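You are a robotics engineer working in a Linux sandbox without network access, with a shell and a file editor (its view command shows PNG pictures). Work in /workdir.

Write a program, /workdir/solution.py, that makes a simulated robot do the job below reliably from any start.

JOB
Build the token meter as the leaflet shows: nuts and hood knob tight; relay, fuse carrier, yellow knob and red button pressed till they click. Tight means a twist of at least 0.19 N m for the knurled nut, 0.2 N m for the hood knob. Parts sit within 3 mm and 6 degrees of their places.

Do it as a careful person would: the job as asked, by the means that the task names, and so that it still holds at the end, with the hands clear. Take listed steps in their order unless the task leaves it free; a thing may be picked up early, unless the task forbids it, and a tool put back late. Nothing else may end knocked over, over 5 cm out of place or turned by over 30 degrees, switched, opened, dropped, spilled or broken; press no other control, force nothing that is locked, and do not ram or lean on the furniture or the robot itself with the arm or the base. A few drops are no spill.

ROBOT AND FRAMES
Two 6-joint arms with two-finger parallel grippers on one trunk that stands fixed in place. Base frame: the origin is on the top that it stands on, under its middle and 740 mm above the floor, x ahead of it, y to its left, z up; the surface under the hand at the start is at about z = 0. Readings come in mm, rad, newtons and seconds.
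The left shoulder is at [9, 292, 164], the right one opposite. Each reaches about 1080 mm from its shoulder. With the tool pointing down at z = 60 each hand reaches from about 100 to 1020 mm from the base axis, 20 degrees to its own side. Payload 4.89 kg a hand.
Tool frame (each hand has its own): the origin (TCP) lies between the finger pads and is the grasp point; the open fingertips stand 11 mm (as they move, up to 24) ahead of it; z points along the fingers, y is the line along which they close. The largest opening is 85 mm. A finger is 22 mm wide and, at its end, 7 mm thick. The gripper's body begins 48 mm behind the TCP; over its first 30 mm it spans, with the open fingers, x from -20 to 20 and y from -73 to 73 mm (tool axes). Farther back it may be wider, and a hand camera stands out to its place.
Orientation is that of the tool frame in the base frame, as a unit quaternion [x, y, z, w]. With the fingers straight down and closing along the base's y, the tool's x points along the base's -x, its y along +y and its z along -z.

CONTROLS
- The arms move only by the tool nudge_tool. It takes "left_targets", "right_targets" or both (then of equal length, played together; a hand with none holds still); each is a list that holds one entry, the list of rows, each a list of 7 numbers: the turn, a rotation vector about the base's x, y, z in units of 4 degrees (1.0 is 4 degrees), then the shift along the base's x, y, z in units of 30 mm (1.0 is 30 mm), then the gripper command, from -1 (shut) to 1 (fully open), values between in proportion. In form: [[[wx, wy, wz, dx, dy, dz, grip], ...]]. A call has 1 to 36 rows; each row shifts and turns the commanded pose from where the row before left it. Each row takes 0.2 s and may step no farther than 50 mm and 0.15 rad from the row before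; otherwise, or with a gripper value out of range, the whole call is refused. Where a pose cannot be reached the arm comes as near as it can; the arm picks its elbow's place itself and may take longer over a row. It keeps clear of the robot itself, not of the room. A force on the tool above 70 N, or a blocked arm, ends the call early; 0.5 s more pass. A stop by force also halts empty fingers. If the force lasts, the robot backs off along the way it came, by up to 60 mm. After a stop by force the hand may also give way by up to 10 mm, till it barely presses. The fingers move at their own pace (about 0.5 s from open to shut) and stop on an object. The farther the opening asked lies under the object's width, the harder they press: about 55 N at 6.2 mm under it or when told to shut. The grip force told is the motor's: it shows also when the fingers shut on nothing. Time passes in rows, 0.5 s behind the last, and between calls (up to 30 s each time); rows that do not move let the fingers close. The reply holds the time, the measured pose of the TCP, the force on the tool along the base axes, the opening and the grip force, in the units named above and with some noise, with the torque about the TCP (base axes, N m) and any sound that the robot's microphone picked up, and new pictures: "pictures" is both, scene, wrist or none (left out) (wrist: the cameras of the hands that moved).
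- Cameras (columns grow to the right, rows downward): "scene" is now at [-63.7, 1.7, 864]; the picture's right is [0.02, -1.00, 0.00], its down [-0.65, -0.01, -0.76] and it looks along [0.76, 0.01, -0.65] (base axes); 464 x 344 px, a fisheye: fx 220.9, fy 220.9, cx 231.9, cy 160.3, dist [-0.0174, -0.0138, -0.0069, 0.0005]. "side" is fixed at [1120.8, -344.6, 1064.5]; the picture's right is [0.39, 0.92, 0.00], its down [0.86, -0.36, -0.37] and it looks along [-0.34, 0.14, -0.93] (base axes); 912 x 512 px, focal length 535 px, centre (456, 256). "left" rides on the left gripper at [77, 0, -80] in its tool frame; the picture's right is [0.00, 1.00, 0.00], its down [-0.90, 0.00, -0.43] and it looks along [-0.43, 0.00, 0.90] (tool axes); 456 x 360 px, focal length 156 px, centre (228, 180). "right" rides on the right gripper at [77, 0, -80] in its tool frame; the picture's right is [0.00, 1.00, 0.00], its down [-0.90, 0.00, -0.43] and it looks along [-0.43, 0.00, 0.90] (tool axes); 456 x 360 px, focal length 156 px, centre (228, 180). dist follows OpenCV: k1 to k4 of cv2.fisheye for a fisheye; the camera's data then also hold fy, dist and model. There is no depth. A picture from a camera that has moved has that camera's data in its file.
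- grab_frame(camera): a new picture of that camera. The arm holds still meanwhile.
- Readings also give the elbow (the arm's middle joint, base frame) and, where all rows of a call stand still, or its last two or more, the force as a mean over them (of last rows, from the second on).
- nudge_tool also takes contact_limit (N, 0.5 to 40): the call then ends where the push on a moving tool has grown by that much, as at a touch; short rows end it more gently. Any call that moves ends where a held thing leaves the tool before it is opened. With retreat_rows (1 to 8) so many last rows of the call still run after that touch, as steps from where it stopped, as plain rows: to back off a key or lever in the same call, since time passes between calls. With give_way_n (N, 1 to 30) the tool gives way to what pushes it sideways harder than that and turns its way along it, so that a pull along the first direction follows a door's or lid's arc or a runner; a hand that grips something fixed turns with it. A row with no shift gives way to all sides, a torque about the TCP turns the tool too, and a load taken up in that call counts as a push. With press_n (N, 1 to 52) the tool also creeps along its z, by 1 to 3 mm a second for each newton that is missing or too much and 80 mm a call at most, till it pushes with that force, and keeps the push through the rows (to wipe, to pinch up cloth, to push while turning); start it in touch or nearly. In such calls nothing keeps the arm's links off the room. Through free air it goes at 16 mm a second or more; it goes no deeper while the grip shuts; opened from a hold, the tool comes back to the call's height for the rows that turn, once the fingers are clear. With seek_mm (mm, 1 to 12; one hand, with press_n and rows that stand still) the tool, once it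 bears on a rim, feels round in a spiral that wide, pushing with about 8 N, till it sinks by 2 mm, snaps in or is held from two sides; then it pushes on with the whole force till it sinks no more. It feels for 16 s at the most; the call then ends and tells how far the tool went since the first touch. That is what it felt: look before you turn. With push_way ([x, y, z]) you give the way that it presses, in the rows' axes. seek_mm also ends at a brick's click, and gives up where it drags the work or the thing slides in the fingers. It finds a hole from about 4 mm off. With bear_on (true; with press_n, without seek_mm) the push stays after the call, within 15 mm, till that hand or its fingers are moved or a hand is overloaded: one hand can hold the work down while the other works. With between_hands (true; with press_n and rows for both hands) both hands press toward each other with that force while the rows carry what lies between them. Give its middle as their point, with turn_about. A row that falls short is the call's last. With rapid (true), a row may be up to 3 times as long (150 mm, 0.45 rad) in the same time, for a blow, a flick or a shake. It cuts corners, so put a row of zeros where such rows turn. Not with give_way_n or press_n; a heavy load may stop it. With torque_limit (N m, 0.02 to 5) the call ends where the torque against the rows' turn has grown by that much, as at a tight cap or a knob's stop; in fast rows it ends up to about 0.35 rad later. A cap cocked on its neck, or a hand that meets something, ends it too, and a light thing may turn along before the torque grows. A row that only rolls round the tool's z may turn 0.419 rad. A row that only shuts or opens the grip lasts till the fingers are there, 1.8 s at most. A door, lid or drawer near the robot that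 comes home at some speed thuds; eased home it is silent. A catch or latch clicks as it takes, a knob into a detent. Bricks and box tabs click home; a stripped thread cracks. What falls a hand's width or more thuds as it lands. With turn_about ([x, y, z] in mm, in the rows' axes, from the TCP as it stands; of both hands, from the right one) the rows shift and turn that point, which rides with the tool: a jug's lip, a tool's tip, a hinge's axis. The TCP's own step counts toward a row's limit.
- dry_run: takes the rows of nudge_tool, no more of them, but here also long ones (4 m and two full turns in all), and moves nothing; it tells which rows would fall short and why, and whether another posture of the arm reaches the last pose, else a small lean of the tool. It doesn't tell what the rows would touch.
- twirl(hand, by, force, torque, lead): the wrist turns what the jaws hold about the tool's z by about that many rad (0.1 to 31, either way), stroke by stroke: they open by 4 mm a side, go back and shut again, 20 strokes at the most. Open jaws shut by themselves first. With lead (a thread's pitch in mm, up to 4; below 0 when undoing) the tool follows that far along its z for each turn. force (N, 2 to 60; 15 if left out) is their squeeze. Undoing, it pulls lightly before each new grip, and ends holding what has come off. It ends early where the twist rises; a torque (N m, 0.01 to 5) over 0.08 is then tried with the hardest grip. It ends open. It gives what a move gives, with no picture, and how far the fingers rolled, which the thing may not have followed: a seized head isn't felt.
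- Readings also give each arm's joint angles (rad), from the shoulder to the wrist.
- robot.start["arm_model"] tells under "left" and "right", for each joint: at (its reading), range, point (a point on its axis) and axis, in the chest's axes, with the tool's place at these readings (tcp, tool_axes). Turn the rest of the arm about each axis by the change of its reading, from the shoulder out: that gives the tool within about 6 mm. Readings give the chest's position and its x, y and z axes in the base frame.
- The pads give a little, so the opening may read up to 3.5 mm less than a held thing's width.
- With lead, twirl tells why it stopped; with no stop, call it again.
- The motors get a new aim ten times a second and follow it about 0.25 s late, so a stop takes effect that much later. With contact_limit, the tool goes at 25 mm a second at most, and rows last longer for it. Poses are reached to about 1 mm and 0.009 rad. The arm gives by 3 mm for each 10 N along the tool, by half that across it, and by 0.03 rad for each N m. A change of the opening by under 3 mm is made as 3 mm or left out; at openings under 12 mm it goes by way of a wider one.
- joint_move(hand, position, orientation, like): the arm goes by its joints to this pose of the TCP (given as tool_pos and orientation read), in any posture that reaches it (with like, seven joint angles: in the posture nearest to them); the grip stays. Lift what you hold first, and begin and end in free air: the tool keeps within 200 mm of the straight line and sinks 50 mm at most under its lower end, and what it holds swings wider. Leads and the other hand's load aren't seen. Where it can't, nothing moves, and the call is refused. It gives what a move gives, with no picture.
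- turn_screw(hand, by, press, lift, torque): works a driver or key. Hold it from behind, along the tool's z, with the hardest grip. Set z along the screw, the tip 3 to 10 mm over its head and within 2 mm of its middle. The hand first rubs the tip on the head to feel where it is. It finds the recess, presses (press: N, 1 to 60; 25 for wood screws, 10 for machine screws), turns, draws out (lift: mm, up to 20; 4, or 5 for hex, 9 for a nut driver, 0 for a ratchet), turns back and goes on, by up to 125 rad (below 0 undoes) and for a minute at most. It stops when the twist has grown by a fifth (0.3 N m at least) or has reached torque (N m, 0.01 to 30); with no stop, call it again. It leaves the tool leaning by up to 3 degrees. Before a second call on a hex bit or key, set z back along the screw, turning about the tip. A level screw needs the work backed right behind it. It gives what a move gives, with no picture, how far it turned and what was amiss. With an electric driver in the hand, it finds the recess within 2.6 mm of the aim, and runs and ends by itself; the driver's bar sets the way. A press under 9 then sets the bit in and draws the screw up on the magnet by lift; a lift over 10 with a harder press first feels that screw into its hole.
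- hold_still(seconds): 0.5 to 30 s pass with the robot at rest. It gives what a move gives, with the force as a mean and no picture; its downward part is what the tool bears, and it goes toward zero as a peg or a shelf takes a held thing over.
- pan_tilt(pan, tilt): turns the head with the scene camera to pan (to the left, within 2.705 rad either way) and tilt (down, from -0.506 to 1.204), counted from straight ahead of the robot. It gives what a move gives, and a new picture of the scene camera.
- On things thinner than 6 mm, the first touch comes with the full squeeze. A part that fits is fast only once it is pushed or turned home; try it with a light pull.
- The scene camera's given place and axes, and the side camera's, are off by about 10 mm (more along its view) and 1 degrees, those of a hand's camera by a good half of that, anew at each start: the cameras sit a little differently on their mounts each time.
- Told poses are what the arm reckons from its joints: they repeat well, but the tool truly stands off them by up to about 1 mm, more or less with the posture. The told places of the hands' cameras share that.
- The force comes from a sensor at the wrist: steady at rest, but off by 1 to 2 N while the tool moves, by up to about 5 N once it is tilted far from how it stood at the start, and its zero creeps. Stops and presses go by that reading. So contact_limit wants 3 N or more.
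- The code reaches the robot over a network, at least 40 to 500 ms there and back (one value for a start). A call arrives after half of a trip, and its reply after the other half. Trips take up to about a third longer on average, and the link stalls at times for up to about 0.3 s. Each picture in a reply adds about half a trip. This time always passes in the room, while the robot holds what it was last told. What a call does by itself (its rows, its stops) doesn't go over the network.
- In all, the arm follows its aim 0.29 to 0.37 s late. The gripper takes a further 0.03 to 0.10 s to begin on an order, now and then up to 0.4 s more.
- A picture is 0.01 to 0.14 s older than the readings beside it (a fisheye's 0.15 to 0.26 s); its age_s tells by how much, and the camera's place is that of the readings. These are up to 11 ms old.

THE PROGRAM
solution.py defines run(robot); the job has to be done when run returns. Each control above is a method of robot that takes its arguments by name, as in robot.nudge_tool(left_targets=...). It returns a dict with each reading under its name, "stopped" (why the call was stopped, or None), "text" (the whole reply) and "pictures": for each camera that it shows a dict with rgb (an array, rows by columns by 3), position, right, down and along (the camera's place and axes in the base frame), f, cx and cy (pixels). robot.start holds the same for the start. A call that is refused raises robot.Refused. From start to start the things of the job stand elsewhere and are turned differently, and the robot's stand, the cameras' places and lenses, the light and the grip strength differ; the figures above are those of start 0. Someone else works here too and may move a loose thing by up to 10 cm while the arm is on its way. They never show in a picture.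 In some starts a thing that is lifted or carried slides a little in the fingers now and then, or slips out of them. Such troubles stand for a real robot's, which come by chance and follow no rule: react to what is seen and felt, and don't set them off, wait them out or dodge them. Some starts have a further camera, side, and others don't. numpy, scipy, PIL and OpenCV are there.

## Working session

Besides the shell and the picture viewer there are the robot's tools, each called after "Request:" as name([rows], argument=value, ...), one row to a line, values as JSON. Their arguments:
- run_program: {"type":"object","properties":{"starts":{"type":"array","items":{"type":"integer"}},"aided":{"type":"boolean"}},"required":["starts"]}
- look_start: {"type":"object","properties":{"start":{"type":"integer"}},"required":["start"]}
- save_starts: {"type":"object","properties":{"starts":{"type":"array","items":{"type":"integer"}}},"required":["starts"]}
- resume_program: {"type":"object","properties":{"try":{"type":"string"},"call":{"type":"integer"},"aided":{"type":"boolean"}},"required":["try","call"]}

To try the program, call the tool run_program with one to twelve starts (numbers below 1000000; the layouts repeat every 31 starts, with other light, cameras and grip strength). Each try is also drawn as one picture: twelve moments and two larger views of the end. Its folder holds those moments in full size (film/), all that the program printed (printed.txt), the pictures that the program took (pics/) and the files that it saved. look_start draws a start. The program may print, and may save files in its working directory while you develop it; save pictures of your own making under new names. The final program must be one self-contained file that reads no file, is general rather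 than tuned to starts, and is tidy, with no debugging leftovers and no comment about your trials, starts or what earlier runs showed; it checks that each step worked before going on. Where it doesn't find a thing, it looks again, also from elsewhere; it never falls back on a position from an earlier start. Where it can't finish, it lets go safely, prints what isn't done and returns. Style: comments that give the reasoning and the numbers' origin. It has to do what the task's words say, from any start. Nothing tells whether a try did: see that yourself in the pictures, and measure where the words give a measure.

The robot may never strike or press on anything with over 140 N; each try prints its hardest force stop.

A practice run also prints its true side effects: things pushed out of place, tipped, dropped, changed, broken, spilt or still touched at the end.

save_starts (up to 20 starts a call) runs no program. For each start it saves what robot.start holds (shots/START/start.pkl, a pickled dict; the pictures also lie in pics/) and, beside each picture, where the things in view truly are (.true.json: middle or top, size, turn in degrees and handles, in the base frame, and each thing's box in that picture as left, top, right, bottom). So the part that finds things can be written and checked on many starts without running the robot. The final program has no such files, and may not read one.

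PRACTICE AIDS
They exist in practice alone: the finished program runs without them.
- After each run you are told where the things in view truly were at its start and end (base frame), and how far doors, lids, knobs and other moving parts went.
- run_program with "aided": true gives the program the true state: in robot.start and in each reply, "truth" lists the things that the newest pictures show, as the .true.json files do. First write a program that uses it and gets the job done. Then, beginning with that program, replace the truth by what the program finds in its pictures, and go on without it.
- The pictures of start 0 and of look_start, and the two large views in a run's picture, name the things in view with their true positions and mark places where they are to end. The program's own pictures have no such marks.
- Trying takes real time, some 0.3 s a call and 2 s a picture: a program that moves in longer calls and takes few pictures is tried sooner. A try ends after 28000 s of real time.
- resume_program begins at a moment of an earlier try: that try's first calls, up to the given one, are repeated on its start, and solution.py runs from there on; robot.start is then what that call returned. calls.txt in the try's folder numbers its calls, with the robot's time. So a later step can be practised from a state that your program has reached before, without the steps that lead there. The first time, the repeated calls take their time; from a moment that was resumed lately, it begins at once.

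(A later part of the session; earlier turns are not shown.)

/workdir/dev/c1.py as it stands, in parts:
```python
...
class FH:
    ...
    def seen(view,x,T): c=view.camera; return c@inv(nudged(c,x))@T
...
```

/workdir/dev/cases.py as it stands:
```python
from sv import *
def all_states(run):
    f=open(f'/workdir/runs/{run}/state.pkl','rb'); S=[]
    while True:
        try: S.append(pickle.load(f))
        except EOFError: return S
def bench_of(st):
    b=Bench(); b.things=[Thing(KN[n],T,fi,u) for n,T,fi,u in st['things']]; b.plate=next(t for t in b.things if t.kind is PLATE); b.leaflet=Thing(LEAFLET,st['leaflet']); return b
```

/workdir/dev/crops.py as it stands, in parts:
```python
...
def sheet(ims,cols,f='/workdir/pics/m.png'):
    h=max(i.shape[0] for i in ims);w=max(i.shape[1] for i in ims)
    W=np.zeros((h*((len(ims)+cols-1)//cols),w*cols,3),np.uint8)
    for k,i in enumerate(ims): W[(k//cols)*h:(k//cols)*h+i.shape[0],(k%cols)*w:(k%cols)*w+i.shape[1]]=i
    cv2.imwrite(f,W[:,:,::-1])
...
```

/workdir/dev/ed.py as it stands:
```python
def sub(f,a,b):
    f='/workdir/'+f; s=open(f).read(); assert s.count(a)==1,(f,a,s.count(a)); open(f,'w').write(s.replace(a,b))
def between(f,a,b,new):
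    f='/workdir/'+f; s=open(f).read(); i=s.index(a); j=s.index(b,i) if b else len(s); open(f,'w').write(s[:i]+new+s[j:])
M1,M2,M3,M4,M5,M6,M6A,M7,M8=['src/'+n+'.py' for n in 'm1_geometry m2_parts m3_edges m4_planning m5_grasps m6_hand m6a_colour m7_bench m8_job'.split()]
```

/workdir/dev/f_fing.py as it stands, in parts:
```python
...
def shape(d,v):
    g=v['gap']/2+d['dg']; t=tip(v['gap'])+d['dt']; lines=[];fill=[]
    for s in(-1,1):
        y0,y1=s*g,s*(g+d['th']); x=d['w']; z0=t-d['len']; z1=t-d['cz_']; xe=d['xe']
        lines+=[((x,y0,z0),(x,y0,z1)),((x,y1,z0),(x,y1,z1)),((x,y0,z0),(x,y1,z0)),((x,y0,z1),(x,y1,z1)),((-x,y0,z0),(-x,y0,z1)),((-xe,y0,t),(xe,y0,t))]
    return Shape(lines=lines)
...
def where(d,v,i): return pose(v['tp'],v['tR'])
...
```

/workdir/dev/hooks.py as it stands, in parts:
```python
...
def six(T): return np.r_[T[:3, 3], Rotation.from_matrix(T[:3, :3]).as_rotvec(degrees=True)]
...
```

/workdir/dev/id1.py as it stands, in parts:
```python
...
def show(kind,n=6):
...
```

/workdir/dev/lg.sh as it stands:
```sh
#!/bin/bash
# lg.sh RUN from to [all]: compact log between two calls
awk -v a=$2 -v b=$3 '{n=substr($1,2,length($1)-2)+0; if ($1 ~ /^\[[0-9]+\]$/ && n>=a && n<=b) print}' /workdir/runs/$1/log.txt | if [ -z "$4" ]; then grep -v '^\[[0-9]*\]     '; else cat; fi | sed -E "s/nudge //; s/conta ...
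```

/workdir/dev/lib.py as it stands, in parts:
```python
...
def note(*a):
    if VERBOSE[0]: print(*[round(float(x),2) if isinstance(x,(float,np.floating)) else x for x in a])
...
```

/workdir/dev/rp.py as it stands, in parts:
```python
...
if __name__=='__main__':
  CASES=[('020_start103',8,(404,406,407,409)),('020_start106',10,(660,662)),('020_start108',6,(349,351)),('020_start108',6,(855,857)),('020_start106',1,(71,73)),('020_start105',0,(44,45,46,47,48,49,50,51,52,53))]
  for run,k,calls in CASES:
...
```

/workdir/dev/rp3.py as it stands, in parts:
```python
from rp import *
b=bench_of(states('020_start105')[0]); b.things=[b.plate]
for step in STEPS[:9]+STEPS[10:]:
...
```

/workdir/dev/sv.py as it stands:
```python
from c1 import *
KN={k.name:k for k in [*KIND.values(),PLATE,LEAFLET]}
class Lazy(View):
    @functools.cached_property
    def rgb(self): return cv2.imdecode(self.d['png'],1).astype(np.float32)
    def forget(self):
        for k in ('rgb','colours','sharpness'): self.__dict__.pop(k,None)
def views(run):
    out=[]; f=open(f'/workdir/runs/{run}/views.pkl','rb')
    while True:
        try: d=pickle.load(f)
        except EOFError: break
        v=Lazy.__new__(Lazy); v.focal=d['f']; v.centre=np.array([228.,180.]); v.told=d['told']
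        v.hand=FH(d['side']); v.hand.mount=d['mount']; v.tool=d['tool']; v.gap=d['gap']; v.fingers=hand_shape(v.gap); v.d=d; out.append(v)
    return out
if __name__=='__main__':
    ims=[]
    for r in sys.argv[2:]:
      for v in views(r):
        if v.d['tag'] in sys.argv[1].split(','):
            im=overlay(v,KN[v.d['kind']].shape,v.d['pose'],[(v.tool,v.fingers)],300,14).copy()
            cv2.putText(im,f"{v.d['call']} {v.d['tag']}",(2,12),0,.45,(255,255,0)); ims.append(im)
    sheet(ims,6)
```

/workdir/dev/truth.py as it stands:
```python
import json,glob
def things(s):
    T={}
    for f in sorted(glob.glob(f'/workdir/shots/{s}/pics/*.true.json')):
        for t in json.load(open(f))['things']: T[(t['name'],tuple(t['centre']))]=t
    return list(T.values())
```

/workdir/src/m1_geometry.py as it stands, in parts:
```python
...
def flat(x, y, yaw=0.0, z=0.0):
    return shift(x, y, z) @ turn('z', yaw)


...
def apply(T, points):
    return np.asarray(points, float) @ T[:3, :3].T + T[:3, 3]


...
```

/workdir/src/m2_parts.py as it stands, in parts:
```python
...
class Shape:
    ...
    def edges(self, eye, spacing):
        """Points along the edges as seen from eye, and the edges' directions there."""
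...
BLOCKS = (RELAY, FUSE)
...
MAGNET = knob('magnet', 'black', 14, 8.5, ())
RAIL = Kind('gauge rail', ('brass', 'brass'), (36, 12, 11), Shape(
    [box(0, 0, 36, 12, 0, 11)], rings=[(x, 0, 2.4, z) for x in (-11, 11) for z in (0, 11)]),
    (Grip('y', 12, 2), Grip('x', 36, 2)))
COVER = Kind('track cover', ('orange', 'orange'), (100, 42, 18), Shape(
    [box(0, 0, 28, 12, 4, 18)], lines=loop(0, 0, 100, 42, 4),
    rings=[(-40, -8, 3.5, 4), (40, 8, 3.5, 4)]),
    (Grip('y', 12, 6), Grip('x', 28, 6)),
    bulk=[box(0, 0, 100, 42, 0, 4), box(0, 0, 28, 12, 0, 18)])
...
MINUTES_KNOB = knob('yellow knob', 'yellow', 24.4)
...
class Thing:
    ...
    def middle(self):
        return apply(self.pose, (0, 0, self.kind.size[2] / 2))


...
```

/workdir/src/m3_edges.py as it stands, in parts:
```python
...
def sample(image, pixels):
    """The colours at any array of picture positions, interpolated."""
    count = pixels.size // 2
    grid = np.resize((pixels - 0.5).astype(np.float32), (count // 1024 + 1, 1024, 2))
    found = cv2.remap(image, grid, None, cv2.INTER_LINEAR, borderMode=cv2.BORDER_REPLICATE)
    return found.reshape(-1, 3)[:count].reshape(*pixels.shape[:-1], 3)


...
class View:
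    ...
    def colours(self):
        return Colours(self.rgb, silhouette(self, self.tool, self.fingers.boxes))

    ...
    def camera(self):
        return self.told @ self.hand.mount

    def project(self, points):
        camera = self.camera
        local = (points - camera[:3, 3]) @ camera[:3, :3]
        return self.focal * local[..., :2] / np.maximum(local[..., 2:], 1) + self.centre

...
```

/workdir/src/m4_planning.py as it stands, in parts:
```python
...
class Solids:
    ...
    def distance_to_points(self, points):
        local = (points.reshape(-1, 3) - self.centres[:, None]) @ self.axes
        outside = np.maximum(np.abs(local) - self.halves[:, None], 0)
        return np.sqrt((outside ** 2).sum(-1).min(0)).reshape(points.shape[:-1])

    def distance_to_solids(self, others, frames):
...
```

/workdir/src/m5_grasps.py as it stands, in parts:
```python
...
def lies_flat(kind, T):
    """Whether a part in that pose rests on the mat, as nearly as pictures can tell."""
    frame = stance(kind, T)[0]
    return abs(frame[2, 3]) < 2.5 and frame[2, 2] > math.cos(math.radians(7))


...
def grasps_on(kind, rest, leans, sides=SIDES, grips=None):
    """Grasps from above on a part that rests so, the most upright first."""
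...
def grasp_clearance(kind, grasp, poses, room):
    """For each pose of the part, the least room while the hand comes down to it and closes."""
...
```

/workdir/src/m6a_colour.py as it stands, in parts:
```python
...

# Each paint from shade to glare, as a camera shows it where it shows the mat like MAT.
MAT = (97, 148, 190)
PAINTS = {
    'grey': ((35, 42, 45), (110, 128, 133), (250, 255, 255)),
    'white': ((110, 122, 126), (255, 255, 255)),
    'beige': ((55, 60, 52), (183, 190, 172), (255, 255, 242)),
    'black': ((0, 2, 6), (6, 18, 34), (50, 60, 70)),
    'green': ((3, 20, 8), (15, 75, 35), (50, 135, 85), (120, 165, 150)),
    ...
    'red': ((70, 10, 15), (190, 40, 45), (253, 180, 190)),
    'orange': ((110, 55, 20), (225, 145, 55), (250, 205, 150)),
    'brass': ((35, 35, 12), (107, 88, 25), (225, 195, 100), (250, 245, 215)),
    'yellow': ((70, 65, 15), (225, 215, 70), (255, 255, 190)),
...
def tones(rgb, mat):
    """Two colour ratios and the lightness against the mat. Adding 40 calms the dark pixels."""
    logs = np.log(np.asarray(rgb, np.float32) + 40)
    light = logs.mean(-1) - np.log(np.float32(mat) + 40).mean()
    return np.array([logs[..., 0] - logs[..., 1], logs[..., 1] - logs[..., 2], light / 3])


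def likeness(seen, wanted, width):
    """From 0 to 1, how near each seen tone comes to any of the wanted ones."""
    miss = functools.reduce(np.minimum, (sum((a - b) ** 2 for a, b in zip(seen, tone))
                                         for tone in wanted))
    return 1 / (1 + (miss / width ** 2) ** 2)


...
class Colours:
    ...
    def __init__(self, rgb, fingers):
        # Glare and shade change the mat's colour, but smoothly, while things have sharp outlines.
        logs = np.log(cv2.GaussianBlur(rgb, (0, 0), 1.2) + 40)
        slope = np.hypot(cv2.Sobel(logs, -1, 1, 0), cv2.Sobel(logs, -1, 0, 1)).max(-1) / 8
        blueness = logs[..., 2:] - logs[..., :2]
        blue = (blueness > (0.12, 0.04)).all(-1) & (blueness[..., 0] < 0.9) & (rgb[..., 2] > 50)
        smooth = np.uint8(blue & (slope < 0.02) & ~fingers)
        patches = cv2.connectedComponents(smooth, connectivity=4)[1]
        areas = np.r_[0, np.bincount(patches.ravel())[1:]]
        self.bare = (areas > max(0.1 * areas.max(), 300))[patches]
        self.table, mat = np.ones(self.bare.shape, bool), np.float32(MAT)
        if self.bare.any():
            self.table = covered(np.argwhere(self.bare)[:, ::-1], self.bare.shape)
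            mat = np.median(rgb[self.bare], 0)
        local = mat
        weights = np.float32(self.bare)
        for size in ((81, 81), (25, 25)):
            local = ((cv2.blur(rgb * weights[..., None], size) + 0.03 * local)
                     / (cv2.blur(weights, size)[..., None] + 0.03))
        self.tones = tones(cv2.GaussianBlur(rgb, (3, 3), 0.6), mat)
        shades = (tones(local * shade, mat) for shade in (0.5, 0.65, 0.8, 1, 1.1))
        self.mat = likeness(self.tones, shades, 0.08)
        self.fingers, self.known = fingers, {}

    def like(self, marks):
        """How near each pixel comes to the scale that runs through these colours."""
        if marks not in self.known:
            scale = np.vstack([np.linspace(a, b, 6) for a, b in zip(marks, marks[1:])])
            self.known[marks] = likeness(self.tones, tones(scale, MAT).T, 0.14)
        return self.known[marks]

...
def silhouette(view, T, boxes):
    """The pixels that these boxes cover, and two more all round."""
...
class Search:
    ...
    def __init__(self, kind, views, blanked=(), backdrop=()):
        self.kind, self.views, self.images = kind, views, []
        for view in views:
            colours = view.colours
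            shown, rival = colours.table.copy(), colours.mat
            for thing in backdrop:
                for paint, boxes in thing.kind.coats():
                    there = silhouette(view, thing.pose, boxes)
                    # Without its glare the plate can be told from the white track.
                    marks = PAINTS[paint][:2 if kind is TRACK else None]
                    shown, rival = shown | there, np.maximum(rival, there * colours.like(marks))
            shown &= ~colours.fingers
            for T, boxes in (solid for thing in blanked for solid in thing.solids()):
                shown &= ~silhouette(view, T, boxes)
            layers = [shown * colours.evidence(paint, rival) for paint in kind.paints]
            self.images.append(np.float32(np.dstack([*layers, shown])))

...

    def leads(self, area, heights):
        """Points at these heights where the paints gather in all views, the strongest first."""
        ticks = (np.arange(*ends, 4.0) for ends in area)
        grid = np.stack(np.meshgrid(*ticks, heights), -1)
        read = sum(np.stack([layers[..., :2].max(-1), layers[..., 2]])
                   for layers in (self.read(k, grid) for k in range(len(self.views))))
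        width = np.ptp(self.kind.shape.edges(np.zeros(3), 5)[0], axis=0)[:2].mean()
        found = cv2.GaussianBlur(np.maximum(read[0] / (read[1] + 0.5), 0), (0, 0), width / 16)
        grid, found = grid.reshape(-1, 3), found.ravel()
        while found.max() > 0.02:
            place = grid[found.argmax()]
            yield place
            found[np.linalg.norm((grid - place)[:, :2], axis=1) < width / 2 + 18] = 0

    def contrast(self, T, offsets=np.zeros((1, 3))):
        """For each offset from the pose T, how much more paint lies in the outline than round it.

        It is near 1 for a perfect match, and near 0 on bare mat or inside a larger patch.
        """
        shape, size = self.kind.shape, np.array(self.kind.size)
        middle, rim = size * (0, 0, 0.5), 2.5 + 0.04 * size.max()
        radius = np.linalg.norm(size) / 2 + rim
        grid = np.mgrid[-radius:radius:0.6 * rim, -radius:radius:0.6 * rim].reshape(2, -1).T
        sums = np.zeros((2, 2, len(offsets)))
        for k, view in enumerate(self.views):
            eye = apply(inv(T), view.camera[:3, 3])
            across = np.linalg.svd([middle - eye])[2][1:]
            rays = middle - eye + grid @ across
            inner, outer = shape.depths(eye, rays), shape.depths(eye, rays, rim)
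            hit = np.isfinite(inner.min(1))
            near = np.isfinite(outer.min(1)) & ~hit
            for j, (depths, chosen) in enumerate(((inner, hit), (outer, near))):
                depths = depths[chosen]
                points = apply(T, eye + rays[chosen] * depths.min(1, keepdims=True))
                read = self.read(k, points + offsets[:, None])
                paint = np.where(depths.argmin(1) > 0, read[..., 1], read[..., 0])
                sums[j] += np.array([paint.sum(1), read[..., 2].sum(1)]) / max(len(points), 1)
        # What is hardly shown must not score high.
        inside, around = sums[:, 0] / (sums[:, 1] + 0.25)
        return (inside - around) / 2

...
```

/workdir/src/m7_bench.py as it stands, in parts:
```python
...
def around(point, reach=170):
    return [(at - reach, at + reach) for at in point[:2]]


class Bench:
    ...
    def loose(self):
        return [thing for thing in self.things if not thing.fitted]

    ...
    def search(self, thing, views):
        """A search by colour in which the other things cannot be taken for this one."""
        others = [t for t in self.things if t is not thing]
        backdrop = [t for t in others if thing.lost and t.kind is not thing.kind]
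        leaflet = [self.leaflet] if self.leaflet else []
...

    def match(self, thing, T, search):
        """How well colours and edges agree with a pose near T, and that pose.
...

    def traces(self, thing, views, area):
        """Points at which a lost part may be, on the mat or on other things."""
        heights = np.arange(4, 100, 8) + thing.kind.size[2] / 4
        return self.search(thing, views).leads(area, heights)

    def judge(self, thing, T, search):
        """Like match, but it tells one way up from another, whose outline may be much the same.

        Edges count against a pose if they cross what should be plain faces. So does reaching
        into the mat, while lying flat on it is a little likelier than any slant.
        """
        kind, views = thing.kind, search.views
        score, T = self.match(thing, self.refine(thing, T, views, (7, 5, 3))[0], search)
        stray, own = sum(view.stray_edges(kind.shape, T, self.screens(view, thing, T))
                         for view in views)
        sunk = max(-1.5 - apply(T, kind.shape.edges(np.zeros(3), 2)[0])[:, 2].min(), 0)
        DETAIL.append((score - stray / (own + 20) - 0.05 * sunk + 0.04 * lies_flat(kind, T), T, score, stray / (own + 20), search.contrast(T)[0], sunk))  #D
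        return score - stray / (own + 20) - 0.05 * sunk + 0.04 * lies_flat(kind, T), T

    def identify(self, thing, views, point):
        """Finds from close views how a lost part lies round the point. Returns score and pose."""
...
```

View /workdir/pics/m.png

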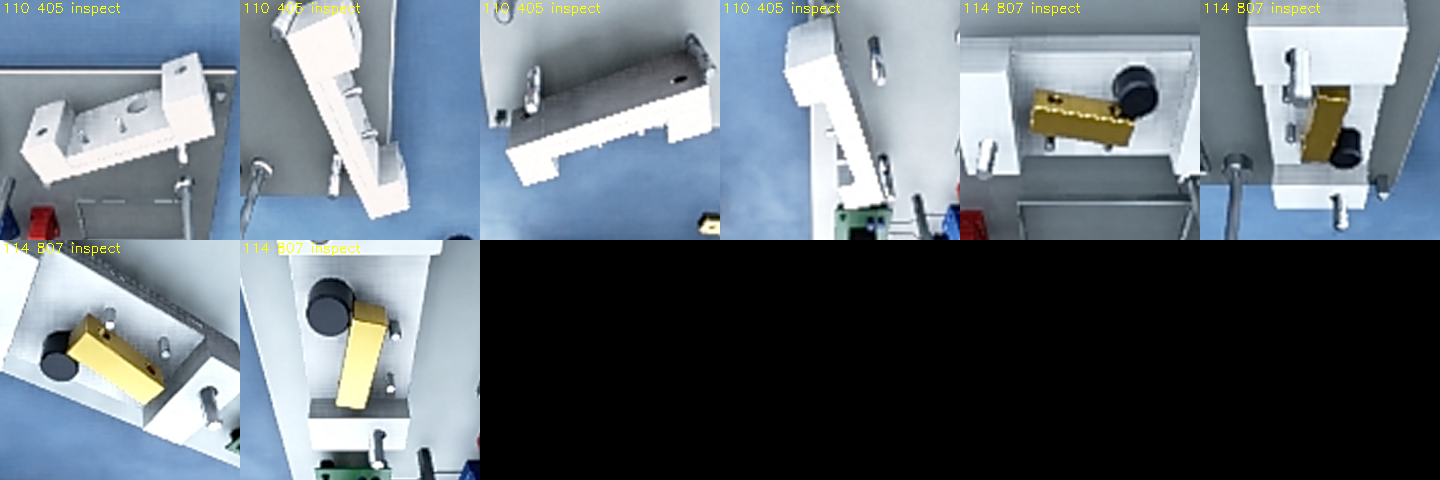

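```bash
cd /workdir/dev; export OMP_NUM_THREADS=1 OPENBLAS_NUM_THREADS=1; ./lg.sh 021_start111 1677 1715 | cut -c1-150;  ./lg.sh 021_start111 480 503 | cut -c1-150 | head -8; ./lg.sh 021_start111 660 680 | cut -c1-150; ./lg.sh 021_start112 145 161 | cut -c1-150
```

```text
[1677] part red button [ 0.5 -0.34 0. ] 0.68
[1677] STEP 14 yellow knob
[1678] recognise yellow knob 1.49 [-0.58 0.32 -0. 0. 0. -0. ]
[1678] plan yellow knob right 0 24.4 True 10.0 [ 895.92 -201.43 0. -0. -0. -12.01] [ 785.07 -237.27 71.11 0.01 0.01 59.81]
[1679] close [ 0.35 -0.3 0. -0. 0. -0. ] 0.75
[1681] above [-0.09 -0.05 0. 0. 0. -0.01] 0.84
[1687] DROPPED 3 26 [ 878.18 -207.37 112.16 0.29 -3.72 -5.98]
[1687] TROUBLE dropped on purpose
[1691] meter [-0.06 -0.17 -0.09 -0.02] 0.87
[1691] meter [ 0.19 0.05 0.29 0.03 -0.11 0.25 0.09 0.04 -0.24 -0.27] 0.87
[1696] trace [1011.59 -153.39 8.5 ] 2
[1696] identify yellow knob 1.92 [1014.58 -151.01 0.05 0. 0. -74.99] [0. 0. 1.]
[1696] TROUBLE no hand can bring the yellow knob to its place
[1700] meter [-0.07 -0.04 -0.02 -0.24] 0.86
[1700] meter [ 0.26 -0.25 -0.26 -0.09 -0.1 0.09 -0.03 0.05 -0.11 -0.01] 0.87
[1705] trace [1012.58 -153.01 8.5 ] 2
[1705] identify yellow knob 1.88 [1014.42 -151.22 0.05 0. 0. -150. ] [0. 0. 1.]
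[1705] TROUBLE no hand can bring the yellow knob to its place
[1709] meter [-0.01 0.03 0.04 -0.03] 0.83
[1709] meter [-0.47 -0.08 0.04 0.01 0.15 -0.17 -0.07 -0.07 0.21 -0.14] 0.85
[1714] trace [1012.42 -153.22 8.5 ] 2
[1714] identify yellow knob 1.95 [1014.4 -151.45 0. -0. -0. 9.12] [0. 0. 1.]
[1714] TROUBLE no hand can bring the yellow knob to its place
[1714] GAVE UP the yellow knob could not be fitted
[481] recognise fuse carrier 1.7 [-0.08 -0.1 1.54 0.65 -0. -0. ]
[481] plan fuse carrier right 0 24.0 False 10.0 [ 635.82 -100.31 5.99 8.38 89.72 -8.38] [ 640. -145. 6. -69.28 69.28 69.28]
[482] close [ 0. 0.54 -0.06 1. 0. 0. ] 0.64
[484] above [-0. 0.01 0. 0.01 0. -0. ] 0.34
[488] TROUBLE the fingers closed to 12.0 mm on the fuse carrier
[495] meter [ 0.06 -0.11 -0.01 0.14] 0.73
[495] meter [-1.12 -0.04 0.16 -0.01 0.39 -0.48 0.05 -0.02 0.58 -0. ] 0.73
[503] trace [604.56 -20.8 11.5 ] 4
[662] slide 15.62 [ 0 0 0 0 1 0 0 0 6 3 10 9 6 0 0 0 0 1 0 1 0 0 0 0 0]
[662] meter [ 0.2 0.04 -0.02 0.17] 0.68
[667] lowered 0 [ 0.99 -0.58 7.71]
[676] pressed [ 0.89 -0.38 -0.19] False True
[678] TROUBLE the right hand has no free way to [ 892. -158. 99.]
[679] STEP 4 token track
[680] recognise token track 2.07 [ 0.26 -0.43 0.03 0. -0. 0.05]
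[680] plan token track right 0 42 True 10.0 [ 766.55 -423.34 0.03 0. -0. 0.88] [747.03 -95.12 8.18 0.02 0.01 90.22]
[145] trace [ 908. -410. 12.] 4
[145] identify relay 1.53 [ 909.83 -407.82 -0.4 -0. -0. -119.62] [1. 0. 0.]
[145] plan relay right 45 26.0 False 10.0 [ 917.74 -393.92 9.6 47.01 -80.81 47.01] [ 910. -310. 0. 0. 0. 120.]
[146] close [ 0.38 -0.13 1. -0.38 -0. 0. ] 0.67
[148] above [-0.04 0.03 -0.29 -0.22 -0. 0. ] 0.55
[156] set down -0.6
[159] recognise relay 1.13 [-0.86 0.09 -0. -0. 0. -0.98]
[159] find relay [1.14, 0.81, 0.46, 0.43] [ 910.36 -310.78 -0. -0. -0. 119.3 ]
[159] plan relay right 0 20 True 10.0 [ 910.35 -310.79 -0. -0. -0. 119.02] [ 826.7 -294.64 8. 0. 0. -90.11]
[160] close [-3.21 -1.57 0. 0. -0. -0.53] 0.01
[160] TROUBLE the relay is not where it was seen
```

```bash
cd /workdir/dev; export OMP_NUM_THREADS=1 OPENBLAS_NUM_THREADS=1; cat > reach.py <<'E'
from cases import *
S=all_states('021_start111'); b=bench_of(S[-1]); th=b.loose()[0]; print([t.kind.name for t in b.things],six(b.leaflet.pose))
b.things=[t for t in b.things if t.fitted]
xs=range(940,1101,15); ys=range(-600,351,50)
P=np.array([flat(x,y) for x in xs for y in ys])
for spare in (0,-5):
    room=b.room(spare=spare); best=np.full(len(P),-9.)
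    for g in grasps_on(MINUTES_KNOB,np.eye(4),range(-55,1,5)):
        best=np.maximum(best,grasp_clearance(MINUTES_KNOB,g,P,room))
    print(spare); print('     ',' '.join(f'{y:4d}' for y in ys))
    for x,r in zip(xs,best.reshape(len(xs),-1)): print(f'{x:5d}',' '.join(f'{v:4.0f}' if v>0 else '   .' for v in r))
E
python3 reach.py
```

```text
['hood', 'back plate', 'relay', 'hood knob', 'yellow knob', 'red button', 'magnet'] [ 490.29 -262.44    0.5     0.     -0.02    7.16]
0
      -600 -550 -500 -450 -400 -350 -300 -250 -200 -150 -100  -50    0   50  100  150  200  250  300  350
  940   25   25   25   25   25   25   22   21   12    8    1    .   25   25   25   25   25   25   25   25
  955   25   25   25   25   25   25   20   11   11    1    1    7   25   25   25   25   25   25   25   25
  970   25   25   25   25   25   25   21   11    2    1    .    6   25   25   25   25   25   25   25   25
  985   19   25   25   25   25   25   18    9    .    .    .   15   25   25   25   25   25   25   25   25
 1000    7   13   17   20   22   21   19    5    .    .    .   14   25   25   25   25   25   25   25   25
 1015    .    1    6    8   10    8    5    .    .    .    .   11   25   25   25   25   25   25   25   25
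 1030    .    .    .    .    .    .    .    .    .    .    .    .   18   25   25   25   25   25   25   25
 1045    .    .    .    .    .    .    .    .    .    .    .    .    4   22   25   25   25   25   25   25
 1060    .    .    .    .    .    .    .    .    .    .    .    .    .    8   25   25   25   25   25   25
 1075    .    .    .    .    .    .    .    .    .    .    .    .    .    .   10   25   25   25   25   25
 1090    .    .    .    .    .    .    .    .    .    .    .    .    .    .    .   10   22   25   25   25
-5
      -600 -550 -500 -450 -400 -350 -300 -250 -200 -150 -100  -50    0   50  100  150  200  250  300  350
  940   25   25   25   25   25   25   22   21   17    8    1    .   25   25   25   25   25   25   25   25
  955   25   25   25   25   25   25   20   11   11    5    1    7   25   25   25   25   25   25   25   25
  970   25   25   25   25   25   25   21   11    3    1    .    6   25   25   25   25   25   25   25   25
  985   23   25   25   25   25   25   22   13    .    .    .   15   25   25   25   25   25   25   25   25
 1000   11   17   21   24   25   25   19    5    .    .    .   14   25   25   25   25   25   25   25   25
 1015    .    5   10   12   13   13   10    .    .    .    .   11   25   25   25   25   25   25   25   25
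 1030    .    .    .    0    1    .    .    .    .    .    .    .   18   25   25   25   25   25   25   25
 1045    .    .    .    .    .    .    .    .    .    .    .    .    4   22   25   25   25   25   25   25
 1060    .    .    .    .    .    .    .    .    .    .    .    .    .    8   25   25   25   25   25   25
 1075    .    .    .    .    .    .    .    .    .    .    .    .    .    .   10   25   25   25   25   25
 1090    .    .    .    .    .    .    .    .    .    .    .    .    .    .    .   10   22   25   25   25
```

```bash
cd /workdir/dev; export OMP_NUM_THREADS=1 OPENBLAS_NUM_THREADS=1; cat > cv.py <<'E'
from cases import *
ims=[]
def crop(v,P,r,txt):
    uv=v.project(P); R=r*v.focal/np.linalg.norm(P-v.camera[:3,3]); S=120
    M=np.array([[S/R,0,S-S/R*(uv[0]-.5)],[0,S/R,S-S/R*(uv[1]-.5)]]); im=cv2.warpAffine(v.rgb.astype(np.uint8),M,(2*S,2*S),flags=cv2.INTER_CUBIC).copy()
    cv2.putText(im,txt,(2,12),0,.45,(255,255,0)); return im
if __name__=='__main__':
  for run in ['021_start111','021_start112','021_start113','021_start114','021_start115','020_start103','020_start105','020_start106','020_start107']:
    V=[v for v in views(run) if v.d.get('kind')==COVER.name and v.d['tag']=='high'][:1]
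    for v in V:
        T=v.d['pose']; ims.append(crop(v,T[:3,3],70,run[-3:])); c=v.colours
        mat=np.median(v.rgb[c.bare],0); px=sample(v.rgb,v.project(apply(T,[(30,0,4),(-30,0,4),(0,-15,4),(0,15,4)])))
        print(run,mat,(px*np.array(MAT)/mat).round().tolist(), sample(np.dstack([c.bare]*3).astype(np.float32),v.project(apply(T,[(30,0,4),(-30,0,4)])))[:,0])
  V=views('021_start112')
  for v in [v for v in V if v.d['call']==663 and v.d['tag']=='inspect']: ims.append(crop(v,np.array([815,-227,25.]),70,'112 on'))
  for v in [v for v in views('021_start114') if v.d['call']==893]:
        c=v.colours; mat=np.median(v.rgb[c.bare],0); px=sample(v.rgb,v.project(np.array([(704,-96,18),(714,-72,18),(694,-120,18.)]))); print(mat,(px*np.array(MAT)/mat).round().tolist()); ims.append(crop(v,np.array([704,-96,18.]),70,'114 down'))
  sheet(ims,6)
E
python3 cv.py
```

```text
021_start111 [ 88. 143. 188.] [[150.0, 168.0, 179.0], [131.0, 171.0, 197.0], [134.0, 172.0, 194.0], [131.0, 167.0, 191.0]] [0. 0.]
021_start112 [118. 176. 227.] [[136.0, 175.0, 199.0], [134.0, 171.0, 194.0], [130.0, 163.0, 185.0], [134.0, 172.0, 197.0]] [0. 0.]
021_start113 [108. 159. 195.] [[136.0, 173.0, 196.0], [130.0, 169.0, 194.0], [153.0, 172.0, 183.0], [138.0, 170.0, 194.0]] [0. 0.]
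021_start114 [ 87. 137. 191.] [[159.0, 195.0, 211.0], [159.0, 199.0, 213.0], [158.0, 172.0, 176.0], [153.0, 193.0, 207.0]] [0. 0.]
021_start115 [105. 155. 193.] [[131.0, 173.0, 195.0], [131.0, 173.0, 195.0], [233.0, 170.0, 64.0], [82.0, 125.0, 161.0]] [0. 0.]
020_start103 [ 82. 125. 172.] [[154.0, 199.0, 213.0], [156.0, 200.0, 214.0], [196.0, 188.0, 175.0], [153.0, 197.0, 210.0]] [0. 0.]
020_start105 [ 73. 114. 169.] [[182.0, 231.0, 238.0], [180.0, 230.0, 237.0], [238.0, 204.0, 172.0], [179.0, 228.0, 235.0]] [0. 0.]
020_start106 [ 93. 143. 189.] [[109.0, 151.0, 178.0], [117.0, 159.0, 185.0], [123.0, 158.0, 181.0], [134.0, 157.0, 175.0]] [0. 0.]
020_start107 [ 56.  95. 140.] [[161.0, 208.0, 222.0], [162.0, 212.0, 225.0], [203.0, 188.0, 176.0], [165.0, 209.0, 221.0]] [0. 0.]
[ 83. 130. 183.] [[192.0, 184.0, 177.0], [166.0, 211.0, 220.0], [167.0, 210.0, 219.0]]
[ 90. 142. 202.] [[204.0, 197.0, 188.0], [180.0, 222.0, 227.0], [176.0, 217.0, 222.0]]
[ 81. 127. 176.] [[193.0, 179.0, 174.0], [161.0, 207.0, 222.0], [158.0, 206.0, 222.0]]
```

View /workdir/pics/m.png

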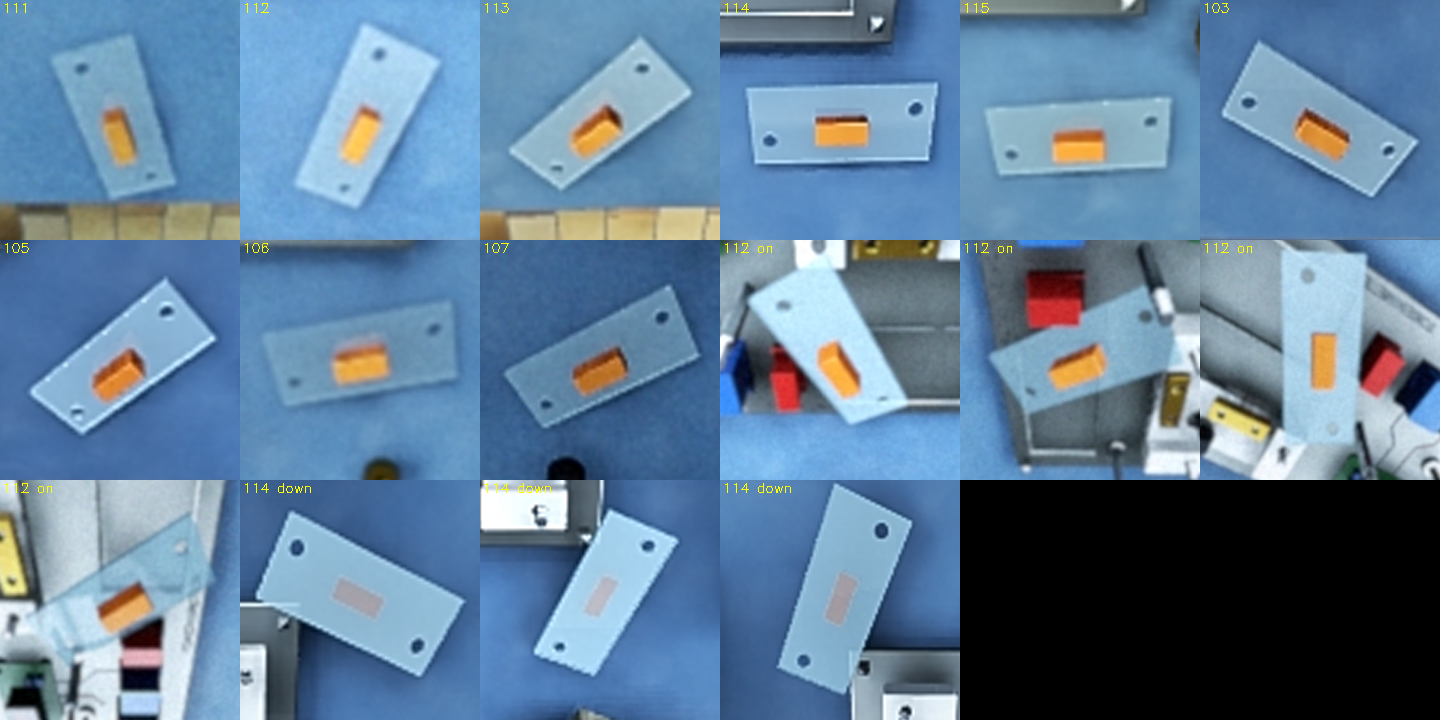

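```bash
cd /workdir/dev; export OMP_NUM_THREADS=1 OPENBLAS_NUM_THREADS=1; cp -r ../src ../src_ctx8; python3 - <<'E'
from ed import *
sub(M6A,"""    'orange': ((110, 55, 20), (225, 145, 55), (250, 205, 150)),
""","""    'orange': ((110, 55, 20), (225, 145, 55), (250, 205, 150), (195, 185, 178)),
""")
sub(M6A,"""# Each paint from shade to glare, as a camera shows it where it shows the mat like MAT.
""","""# Each paint from shade to glare, as a camera shows it where it shows the mat like MAT. The last
# orange is that of the cover's handle as seen through the cover.
""")
between(M6A,"        local = mat\n","    def like(self","""        self.rgb, self.fingers, self.reference, self.known = rgb, fingers, mat, {}
        self.tones = tones(cv2.GaussianBlur(rgb, (3, 3), 0.6), mat)
        local = mat
        weights = np.float32(self.bare)
        for size in ((81, 81), (25, 25)):
            local = ((cv2.blur(rgb * weights[..., None], size) + 0.03 * local)
                     / (cv2.blur(weights, size)[..., None] + 0.03))
        self.mat = self.shaded(local)

    def shaded(self, colour):
        \"\"\"How near each pixel comes to this colour of the picture, in light or shadow.\"\"\"
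        shades = (tones(colour * shade, self.reference) for shade in (0.5, 0.65, 0.8, 1, 1.1))
        return likeness(self.tones, shades, 0.08)

    def explained(self, paint, where, sought):
        \"\"\"How well a thing of that paint, seen where the mask is set, explains each pixel.\"\"\"
        # Greys differ in lightness alone, so against them only what this picture shows counts.
        if sought in ('black', 'white') and paint in ('grey', 'white', 'beige') and where.any():
            return where * self.shaded(np.median(self.rgb[where], 0))
        return where * self.like(PAINTS[paint])

""")
between(M6A,"                    there = silhouette(view, thing.pose, boxes)\n","            shown &= ~colours.fingers","""                    there = silhouette(view, thing.pose, boxes) & ~colours.fingers
                    shown |= there
                    rival = np.maximum(rival, colours.explained(paint, there, kind.paints[0]))
""")
between(M6A,"    def leads(self","    def contrast(","""    def leads(self, area, heights, chance=lambda points: 1):
        \"\"\"Points at these heights where the paints gather in all views, the likeliest first.\"\"\"
        ticks = (np.arange(*ends, 4.0) for ends in area)
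        grid = np.stack(np.meshgrid(*ticks, heights), -1)
        read = sum(np.stack([layers[..., :2].max(-1), layers[..., 2]])
                   for layers in (self.read(k, grid) for k in range(len(self.views))))
        width = np.ptp(self.kind.shape.edges(np.zeros(3), 5)[0], axis=0)[:2].mean()
        found = cv2.GaussianBlur(np.maximum(read[0] / (read[1] + 0.5), 0), (0, 0), width / 16)
        grid, found = grid.reshape(-1, 3)[found.ravel() > 0.02], found[found > 0.02]
        found = found * chance(grid)
        while found.any():
            place = grid[found.argmax()]
            note('lead', place, found.max())  #D
            yield place
            found[np.linalg.norm((grid - place)[:, :2], axis=1) < width / 2 + 18] = 0

""")
between(M7,"    def traces(","    def judge(","""    def traces(self, thing, views, area):
        \"\"\"Points at which a lost part may be: on the mat or on other things, and likely nearby.\"\"\"
        size, room, at = thing.kind.size, self.room(thing), thing.middle()

        def chance(points):
            support = np.minimum(room.distance_to_points(points), points[:, 2])
            away = np.linalg.norm((points - at)[:, :2], axis=1)
            return (support < min(size) + 6) / (1 + (away / 200) ** 2)

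        return self.search(thing, views).leads(area, np.arange(4, 100, 8) + size[2] / 4, chance)

""")
sub(M4,"""        local = (points.reshape(-1, 3) - self.centres[:, None]) @ self.axes
        outside = np.maximum(np.abs(local) - self.halves[:, None], 0)
        return np.sqrt((outside ** 2).sum(-1).min(0)).reshape(points.shape[:-1])
""","""        least = np.full(points.size // 3, np.inf)
        for part in np.array_split(np.arange(len(least)), len(least) // 5000 + 1):
            local = (points.reshape(-1, 3)[part] - self.centres[:, None]) @ self.axes
            least[part] = (np.maximum(np.abs(local) - self.halves[:, None], 0) ** 2).sum(-1).min(0)
        return np.sqrt(least).reshape(points.shape[:-1])
""")
E
cat >> cases.py <<'E'
TRUE={('021_start111',774):(738,-82,26),('021_start112',389):(741,-181,25),('021_start115',987):(795,-199,78),('021_start114',884):(704,-96,16),('021_start111',1468):(775,-149,83)}
def hunts(run):
    """(call, bench, thing, around views, true middle, inspect views)"""
    S=all_states(run); V=views(run); L=open(f'/workdir/runs/{run}/log.txt').read().splitlines(); out=[]
    ev=[]
    for l in L:
        m=re.match(r'\[(\d+)\] identify (\D+) (-?[\d.]+) \[([^\]]*)\]',l)
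        if m: ev.append((int(m[1]),m[2],float(m[3]),np.array(m[4].split(),float)))
    groups={}
    for v in V:
        if v.d['tag']=='around': groups.setdefault(v.d['call'],[]).append(v)
    last=None
    for c,g in groups.items():
        if len(g)>3: continue
        kind=KN[g[0].d['kind']]
        nxt=[e for e in ev if e[0]>c and e[1]==kind.name][:12]; good=[e for e in nxt if e[2]>1.08]
        key=[k for k in TRUE if k[0]==run and 0<c-k[1]<14]
        if key: truth=np.array(TRUE[key[0]],float)
        elif good and good[0][0]-c<45: truth=good[0][3][:3]+(0,0,8)
        else: continue
        st=[s for s in S if s['calls']>=c and s['what']=='hunt'][:1]
        st=st[0] if st and st[0]['calls']-c<60 else [s for s in S if s['calls']<=c][-1]
        b=bench_of(st); th=b.things[st['thing']] if 'thing' in st else next(t for t in b.loose() if t.kind is kind)
        if th.kind is not kind: th=next(t for t in b.loose() if t.kind is kind)
        th.pose=g[0].d['pose']; th.lost=True
        insp=[v for v in V if v.d['tag']=='inspect' and good and not key and v.d['call']==good[0][0]]
        yield c,b,th,g,truth,insp
        for v in V: v.forget()
E
cat > ld.py <<'E'
from cases import *
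import lib
for run in sys.argv[1:]:
    out=[]
    for c,b,th,g,truth,insp in hunts(run):
        F=[]; b.traces.__func__.__globals__['note']=lambda *a:F.append(a[2])
        L=list(itertools.islice(b.traces(th,g,around(th.middle(),250)),6))
        d=[np.linalg.norm((p-truth)[:2]) for p in L]; ok=[i for i,x in enumerate(d) if x<10+max(th.kind.size)*.5]
        out.append(f"{c}{th.kind.name[-5:]}:"+(f"#{ok[0]} d{d[ok[0]]:.0f} z{L[ok[0]][2]-truth[2]:.0f} {F[ok[0]]:.2f}/{max([f for i,f in enumerate(F) if i not in ok],default=0):.2f}" if ok else f'NONE {np.round(F,2)}'))
    print(run,' | '.join(out),flush=True)
E
(python3 ld.py 021_start110 021_start111 021_start112 > /tmp/a.txt 2>&1 &); python3 ld.py 021_start113 021_start114 021_start115; sleep 3; cat /tmp/a.txt
```

```text
021_start113 37ormer:#0 d1 z12 0.59/0.11 | 77ormer:#0 d8 z5 0.31/0.17 | 295rrier:#0 d2 z12 0.48/0.00 | 318rrier:#0 d2 z3 0.47/0.02 | 393track:#0 d11 z-6 0.58/0.16 | 414track:#0 d1 z2 0.67/0.11 | 459agnet:#0 d3 z0 0.51/0.12 | 518 rail:#0 d2 z-1 0.44/0.04 | 541 rail:#0 d2 z-1 0.42/0.00 | 724d nut:#0 d5 z-3 0.46/0.11 | 744d nut:#0 d3 z8 0.46/0.09 | 873h cup:#0 d11 z6 0.63/0.07 | 898h cup:#0 d6 z-0 0.59/0.14 | 920h cup:#0 d10 z6 0.67/0.11 | 1016hood:#0 d8 z17 0.76/0.00 | 1066 knob:#0 d2 z1 0.34/0.09
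021_start114 38ormer:#0 d3 z4 0.65/0.20 | 61ormer:#0 d5 z4 0.63/0.15 | 217relay:#0 d0 z12 0.75/0.31 | 273relay:#0 d2 z12 0.75/0.21 | 350rrier:#0 d3 z4 0.62/0.11 | 391rrier:#0 d3 z3 0.64/0.03 | 424rrier:#0 d3 z3 0.54/0.07 | 474rrier:#0 d1 z3 0.57/0.02 | 514rrier:#0 d4 z3 0.46/0.14 | 588rrier:#0 d2 z11 0.69/0.00 | 608rrier:#0 d2 z3 0.45/0.02 | 692track:#0 d6 z2 0.66/0.00 | 715track:#0 d10 z2 0.65/0.17 | 756agnet:#0 d1 z1 0.60/0.24 | 802 rail:#0 d0 z-6 0.42/0.00 | 822 rail:#0 d3 z3 0.40/0.00 | 843 rail:#0 d3 z3 0.40/0.00 | 893cover:#0 d1 z-8 0.06/0.00
021_start115 67board:#0 d21 z3 0.22/0.00 | 137relay:#0 d2 z12 0.76/0.16 | 189rrier:#0 d5 z3 0.40/0.06 | 258rrier:#0 d3 z3 0.48/0.10 | 412 rail:#0 d6 z3 0.46/0.05 | 435 rail:#0 d2 z-1 0.39/0.03 | 524d nut:#0 d2 z-5 0.43/0.24 | 544d nut:#0 d2 z-1 0.53/0.09 | 692d nut:#0 d1 z-2 0.55/0.07 | 831h cup:#0 d4 z6 0.37/0.12 | 994 knob:#0 d4 z2 0.35/0.08 | 1162 knob:#0 d1 z3 0.74/0.00 | 1182 knob:#0 d2 z8 0.71/0.00
021_start110 119rrier:#0 d3 z4 0.70/0.02 | 187rrier:#0 d2 z3 0.47/0.09 | 212rrier:#0 d1 z3 0.65/0.16 | 278rrier:#0 d2 z3 0.49/0.09 | 329rrier:#0 d3 z4 0.50/0.11 | 374track:#0 d1 z2 0.66/0.12 | 400track:#0 d30 z2 0.36/0.15 | 421track:#0 d30 z-6 0.39/0.15 | 444track:#0 d28 z18 0.38/0.16
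021_start111 56ormer:#0 d3 z-3 0.47/0.29 | 83ormer:#0 d3 z4 0.54/0.10 | 120ormer:#0 d16 z5 0.39/0.29 | 498rrier:#0 d3 z3 0.61/0.07 | 540rrier:#0 d3 z12 0.50/0.04 | 562rrier:#0 d2 z3 0.48/0.08 | 615rrier:#0 d1 z3 0.50/0.09 | 702track:#0 d1 z2 0.60/0.04 | 728agnet:NONE [0.34 0.12 0.11 0.09 0.04 0.03] | 784agnet:#0 d3 z-10 0.46/0.33 | 1073d nut:#0 d3 z0 0.43/0.24 | 1232d nut:#0 d3 z-1 0.39/0.08 | 1363h cup:#0 d10 z15 0.53/0.08 | 1386h cup:#0 d13 z14 0.56/0.08 | 1475 knob:#0 d1 z6 0.50/0.20 | 1694 knob:#0 d4 z0 0.43/0.00 | 1703 knob:#0 d3 z0 0.65/0.03 | 1712 knob:#0 d3 z0 0.65/0.00
021_start112 119relay:#0 d3 z10 0.61/0.45 | 140relay:#0 d3 z4 0.81/0.24 | 169relay:#0 d3 z4 0.53/0.46 | 279rrier:#0 d3 z5 0.68/0.00 | 299rrier:#0 d1 z4 0.51/0.05 | 398agnet:#0 d4 z-0 0.46/0.23 | 658cover:#0 d3 z4 0.12/0.00 | 678cover:#0 d3 z9 0.16/0.00 | 849cover:#0 d2 z9 0.16/0.00 | 1040cover:#0 d1 z2 0.13/0.00 | 1233cover:#0 d1 z2 0.15/0.00
```

```bash
cd /workdir/dev; export OMP_NUM_THREADS=1 OPENBLAS_NUM_THREADS=1; cat > id2.py <<'E'
# identify on recorded inspect views, against truth: id2.py RUN[:call,call] ...  [kinds=a,b] [neg] [show]
from cases import *
from id1 import show
TN={v:k for k,v in KIND.items()}
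kinds=[a[6:].split(',') for a in sys.argv if a.startswith('kinds=')]
for a in [a for a in sys.argv[1:] if a[0]=='0']:
    run,*calls=a.split(':'); calls=[int(c) for c in calls[0].split(',')] if calls else None
    V=views(run); seen=[]
    for st in all_states(run):
        if st['what']!='hunt' or calls and st['calls'] not in calls: continue
        b=bench_of(st); th=b.things[st['thing']]; kind=th.kind
        if kinds and not any(k in kind.name for k in kinds[0]): continue
        tr=[t for t in st['truth'] or [] if t['name']==TN[kind] and np.linalg.norm((t['centre']-st['point'])[:2])<15+max(kind.size)/2]
        if not calls and bool(tr)==('neg' in sys.argv): continue
        key=(kind.name,tuple(tr[0]['centre']) if tr else tuple((st['point'][:2]/30).round()))
        if key in seen and not calls: continue
        seen.append(key)
        W=[v for v in V if v.d['tag']=='inspect' and v.d['call']==st['calls']]
        if not W: continue
        t0=time.time(); DETAIL.clear(); sc,T=b.identify(th,W,st['point']); mid=apply(T,(0,0,kind.size[2]/2)); tilt=math.degrees(math.acos(np.clip(T[2,2],-1,1)))
        txt=f"{run[-3:]}:{st['calls']} {kind.name[-9:]} n{len(W)} {sc:.2f} tilt {tilt:.0f} {'flat' if lies_flat(kind,T) else ''} {time.time()-t0:.0f}s"
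        if tr:
            t=tr[0]; d=np.linalg.norm(mid-t['centre']); tt=t['tilt']; dt=min(abs(tilt-tt),abs(180-tilt-tt) if kind in (*BLOCKS,MAGNET,RAIL) else 999)
            txt+=f" | true tilt {tt} d {d:.1f}"+(' <<<<' if d>3 or dt>8 else '')
        print(txt,flush=True)
        if 'show' in sys.argv: show(kind,5)
        for v in W: v.forget()
E
(timeout 1500 python3 id2.py 021_start110 021_start111 021_start112 > /tmp/a.txt 2>&1 &); timeout 570 python3 id2.py 021_start113 021_start114 021_start115 > /tmp/b.txt 2>&1; cat /tmp/a.txt /tmp/b.txt
```

```text
110:124 e carrier n4 2.07 tilt 90 flat 16s | true tilt 90 d 0.7
110:192 e carrier n4 2.02 tilt 180 flat 17s | true tilt 180 d 0.3
110:217 e carrier n4 2.13 tilt 90 flat 16s | true tilt 90 d 0.4
110:283 e carrier n4 1.96 tilt 180 flat 18s | true tilt 180 d 0.6
110:334 e carrier n4 2.07 tilt 0 flat 18s | true tilt 0 d 0.2
110:379 ken track n4 2.42 tilt 0 flat 64s | true tilt 0 d 0.6
110:405 ken track n4 1.51 tilt 90  53s | true tilt 90 d 0.9
111:66 ansformer n4 1.43 tilt 60  25s | true tilt 60 d 1.2
111:88 ansformer n4 1.64 tilt 90 flat 27s | true tilt 90 d 0.6
111:125 ansformer n4 1.29 tilt 176 flat 26s | true tilt 180 d 0.9
111:503 e carrier n4 2.09 tilt 90 flat 15s | true tilt 90 d 0.2
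111:545 e carrier n4 1.73 tilt 89  16s | true tilt 90 d 0.6
111:567 e carrier n4 2.02 tilt 90 flat 18s | true tilt 90 d 0.9
111:620 e carrier n4 1.77 tilt 180 flat 17s | true tilt 180 d 0.8
111:707 ken track n4 2.22 tilt 0 flat 65s | true tilt 0 d 0.1
111:763 magnet n4 1.92 tilt 0 flat 4s | true tilt 0 d 0.7
111:917 magnet n4 1.63 tilt 46  4s | true tilt 46 d 1.4
111:1078 urled nut n4 1.90 tilt 180 flat 5s | true tilt 180 d 1.4
111:1237 urled nut n4 1.90 tilt 178 flat 6s | true tilt 180 d 0.9
111:1368 cash cup n4 1.51 tilt 4  42s | true tilt 0 d 1.5
111:1392 cash cup n4 1.51 tilt 0 flat 54s | true tilt 0 d 0.9
111:1503 hood knob n4 1.42 tilt 91  5s | true tilt 90 d 0.9
111:1696 llow knob n2 1.92 tilt 0 flat 3s | true tilt 0 d 0.6
112:124 relay n4 1.87 tilt 82  19s | true tilt 80 d 0.9
113:42 ansformer n4 1.83 tilt 0 flat 24s | true tilt 0 d 1.7
113:79 ansformer n2 1.72 tilt 90 flat 14s | true tilt 90 d 1.5
113:300 e carrier n4 1.81 tilt 179  15s | true tilt 180 d 1.5
113:323 e carrier n4 2.15 tilt 180 flat 18s | true tilt 180 d 1.3
113:398 ken track n4 1.52 tilt 0  60s | true tilt 0 d 1.4
113:419 ken track n4 2.43 tilt 0 flat 62s | true tilt 0 d 1.5
113:465 magnet n4 2.00 tilt 0 flat 4s | true tilt 0 d 0.5
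113:523 auge rail n4 2.27 tilt 1 flat 13s | true tilt 0 d 1.6
113:546 auge rail n4 2.22 tilt 0 flat 16s | true tilt 0 d 1.7
113:726 urled nut n2 1.68 tilt 41  3s | true tilt 42 d 2.8
113:748 urled nut n3 1.89 tilt 90 flat 5s | true tilt 90 d 1.6
113:878 cash cup n4 1.74 tilt 0 flat 45s | true tilt 0 d 2.3
113:903 cash cup n4 1.64 tilt 3  40s | true tilt 0 d 2.8
113:925 cash cup n4 1.75 tilt 0 flat 50s | true tilt 0 d 2.3
113:1021 hood n4 2.12 tilt 0 flat 38s | true tilt 0 d 1.5
113:1071 hood knob n4 1.55 tilt 0 flat 5s | true tilt 0 d 0.8
114:43 ansformer n4 1.92 tilt 0 flat 25s | true tilt 0 d 0.9
114:66 ansformer n4 1.96 tilt 0 flat 24s | true tilt 0 d 1.5
114:222 relay n4 1.87 tilt 180 flat 23s | true tilt 180 d 1.6
114:278 relay n4 1.52 tilt 0 flat 22s | true tilt 0 d 0.3
114:355 e carrier n4 1.94 tilt 90 flat 19s | true tilt 90 d 1.2
114:394 e carrier n3 2.21 tilt 90 flat 12s | true tilt 90 d 1.1
114:427 e carrier n3 2.15 tilt 90 flat 12s | true tilt 90 d 0.5
114:479 e carrier n4 2.26 tilt 180 flat 19s | true tilt 180 d 1.7
```

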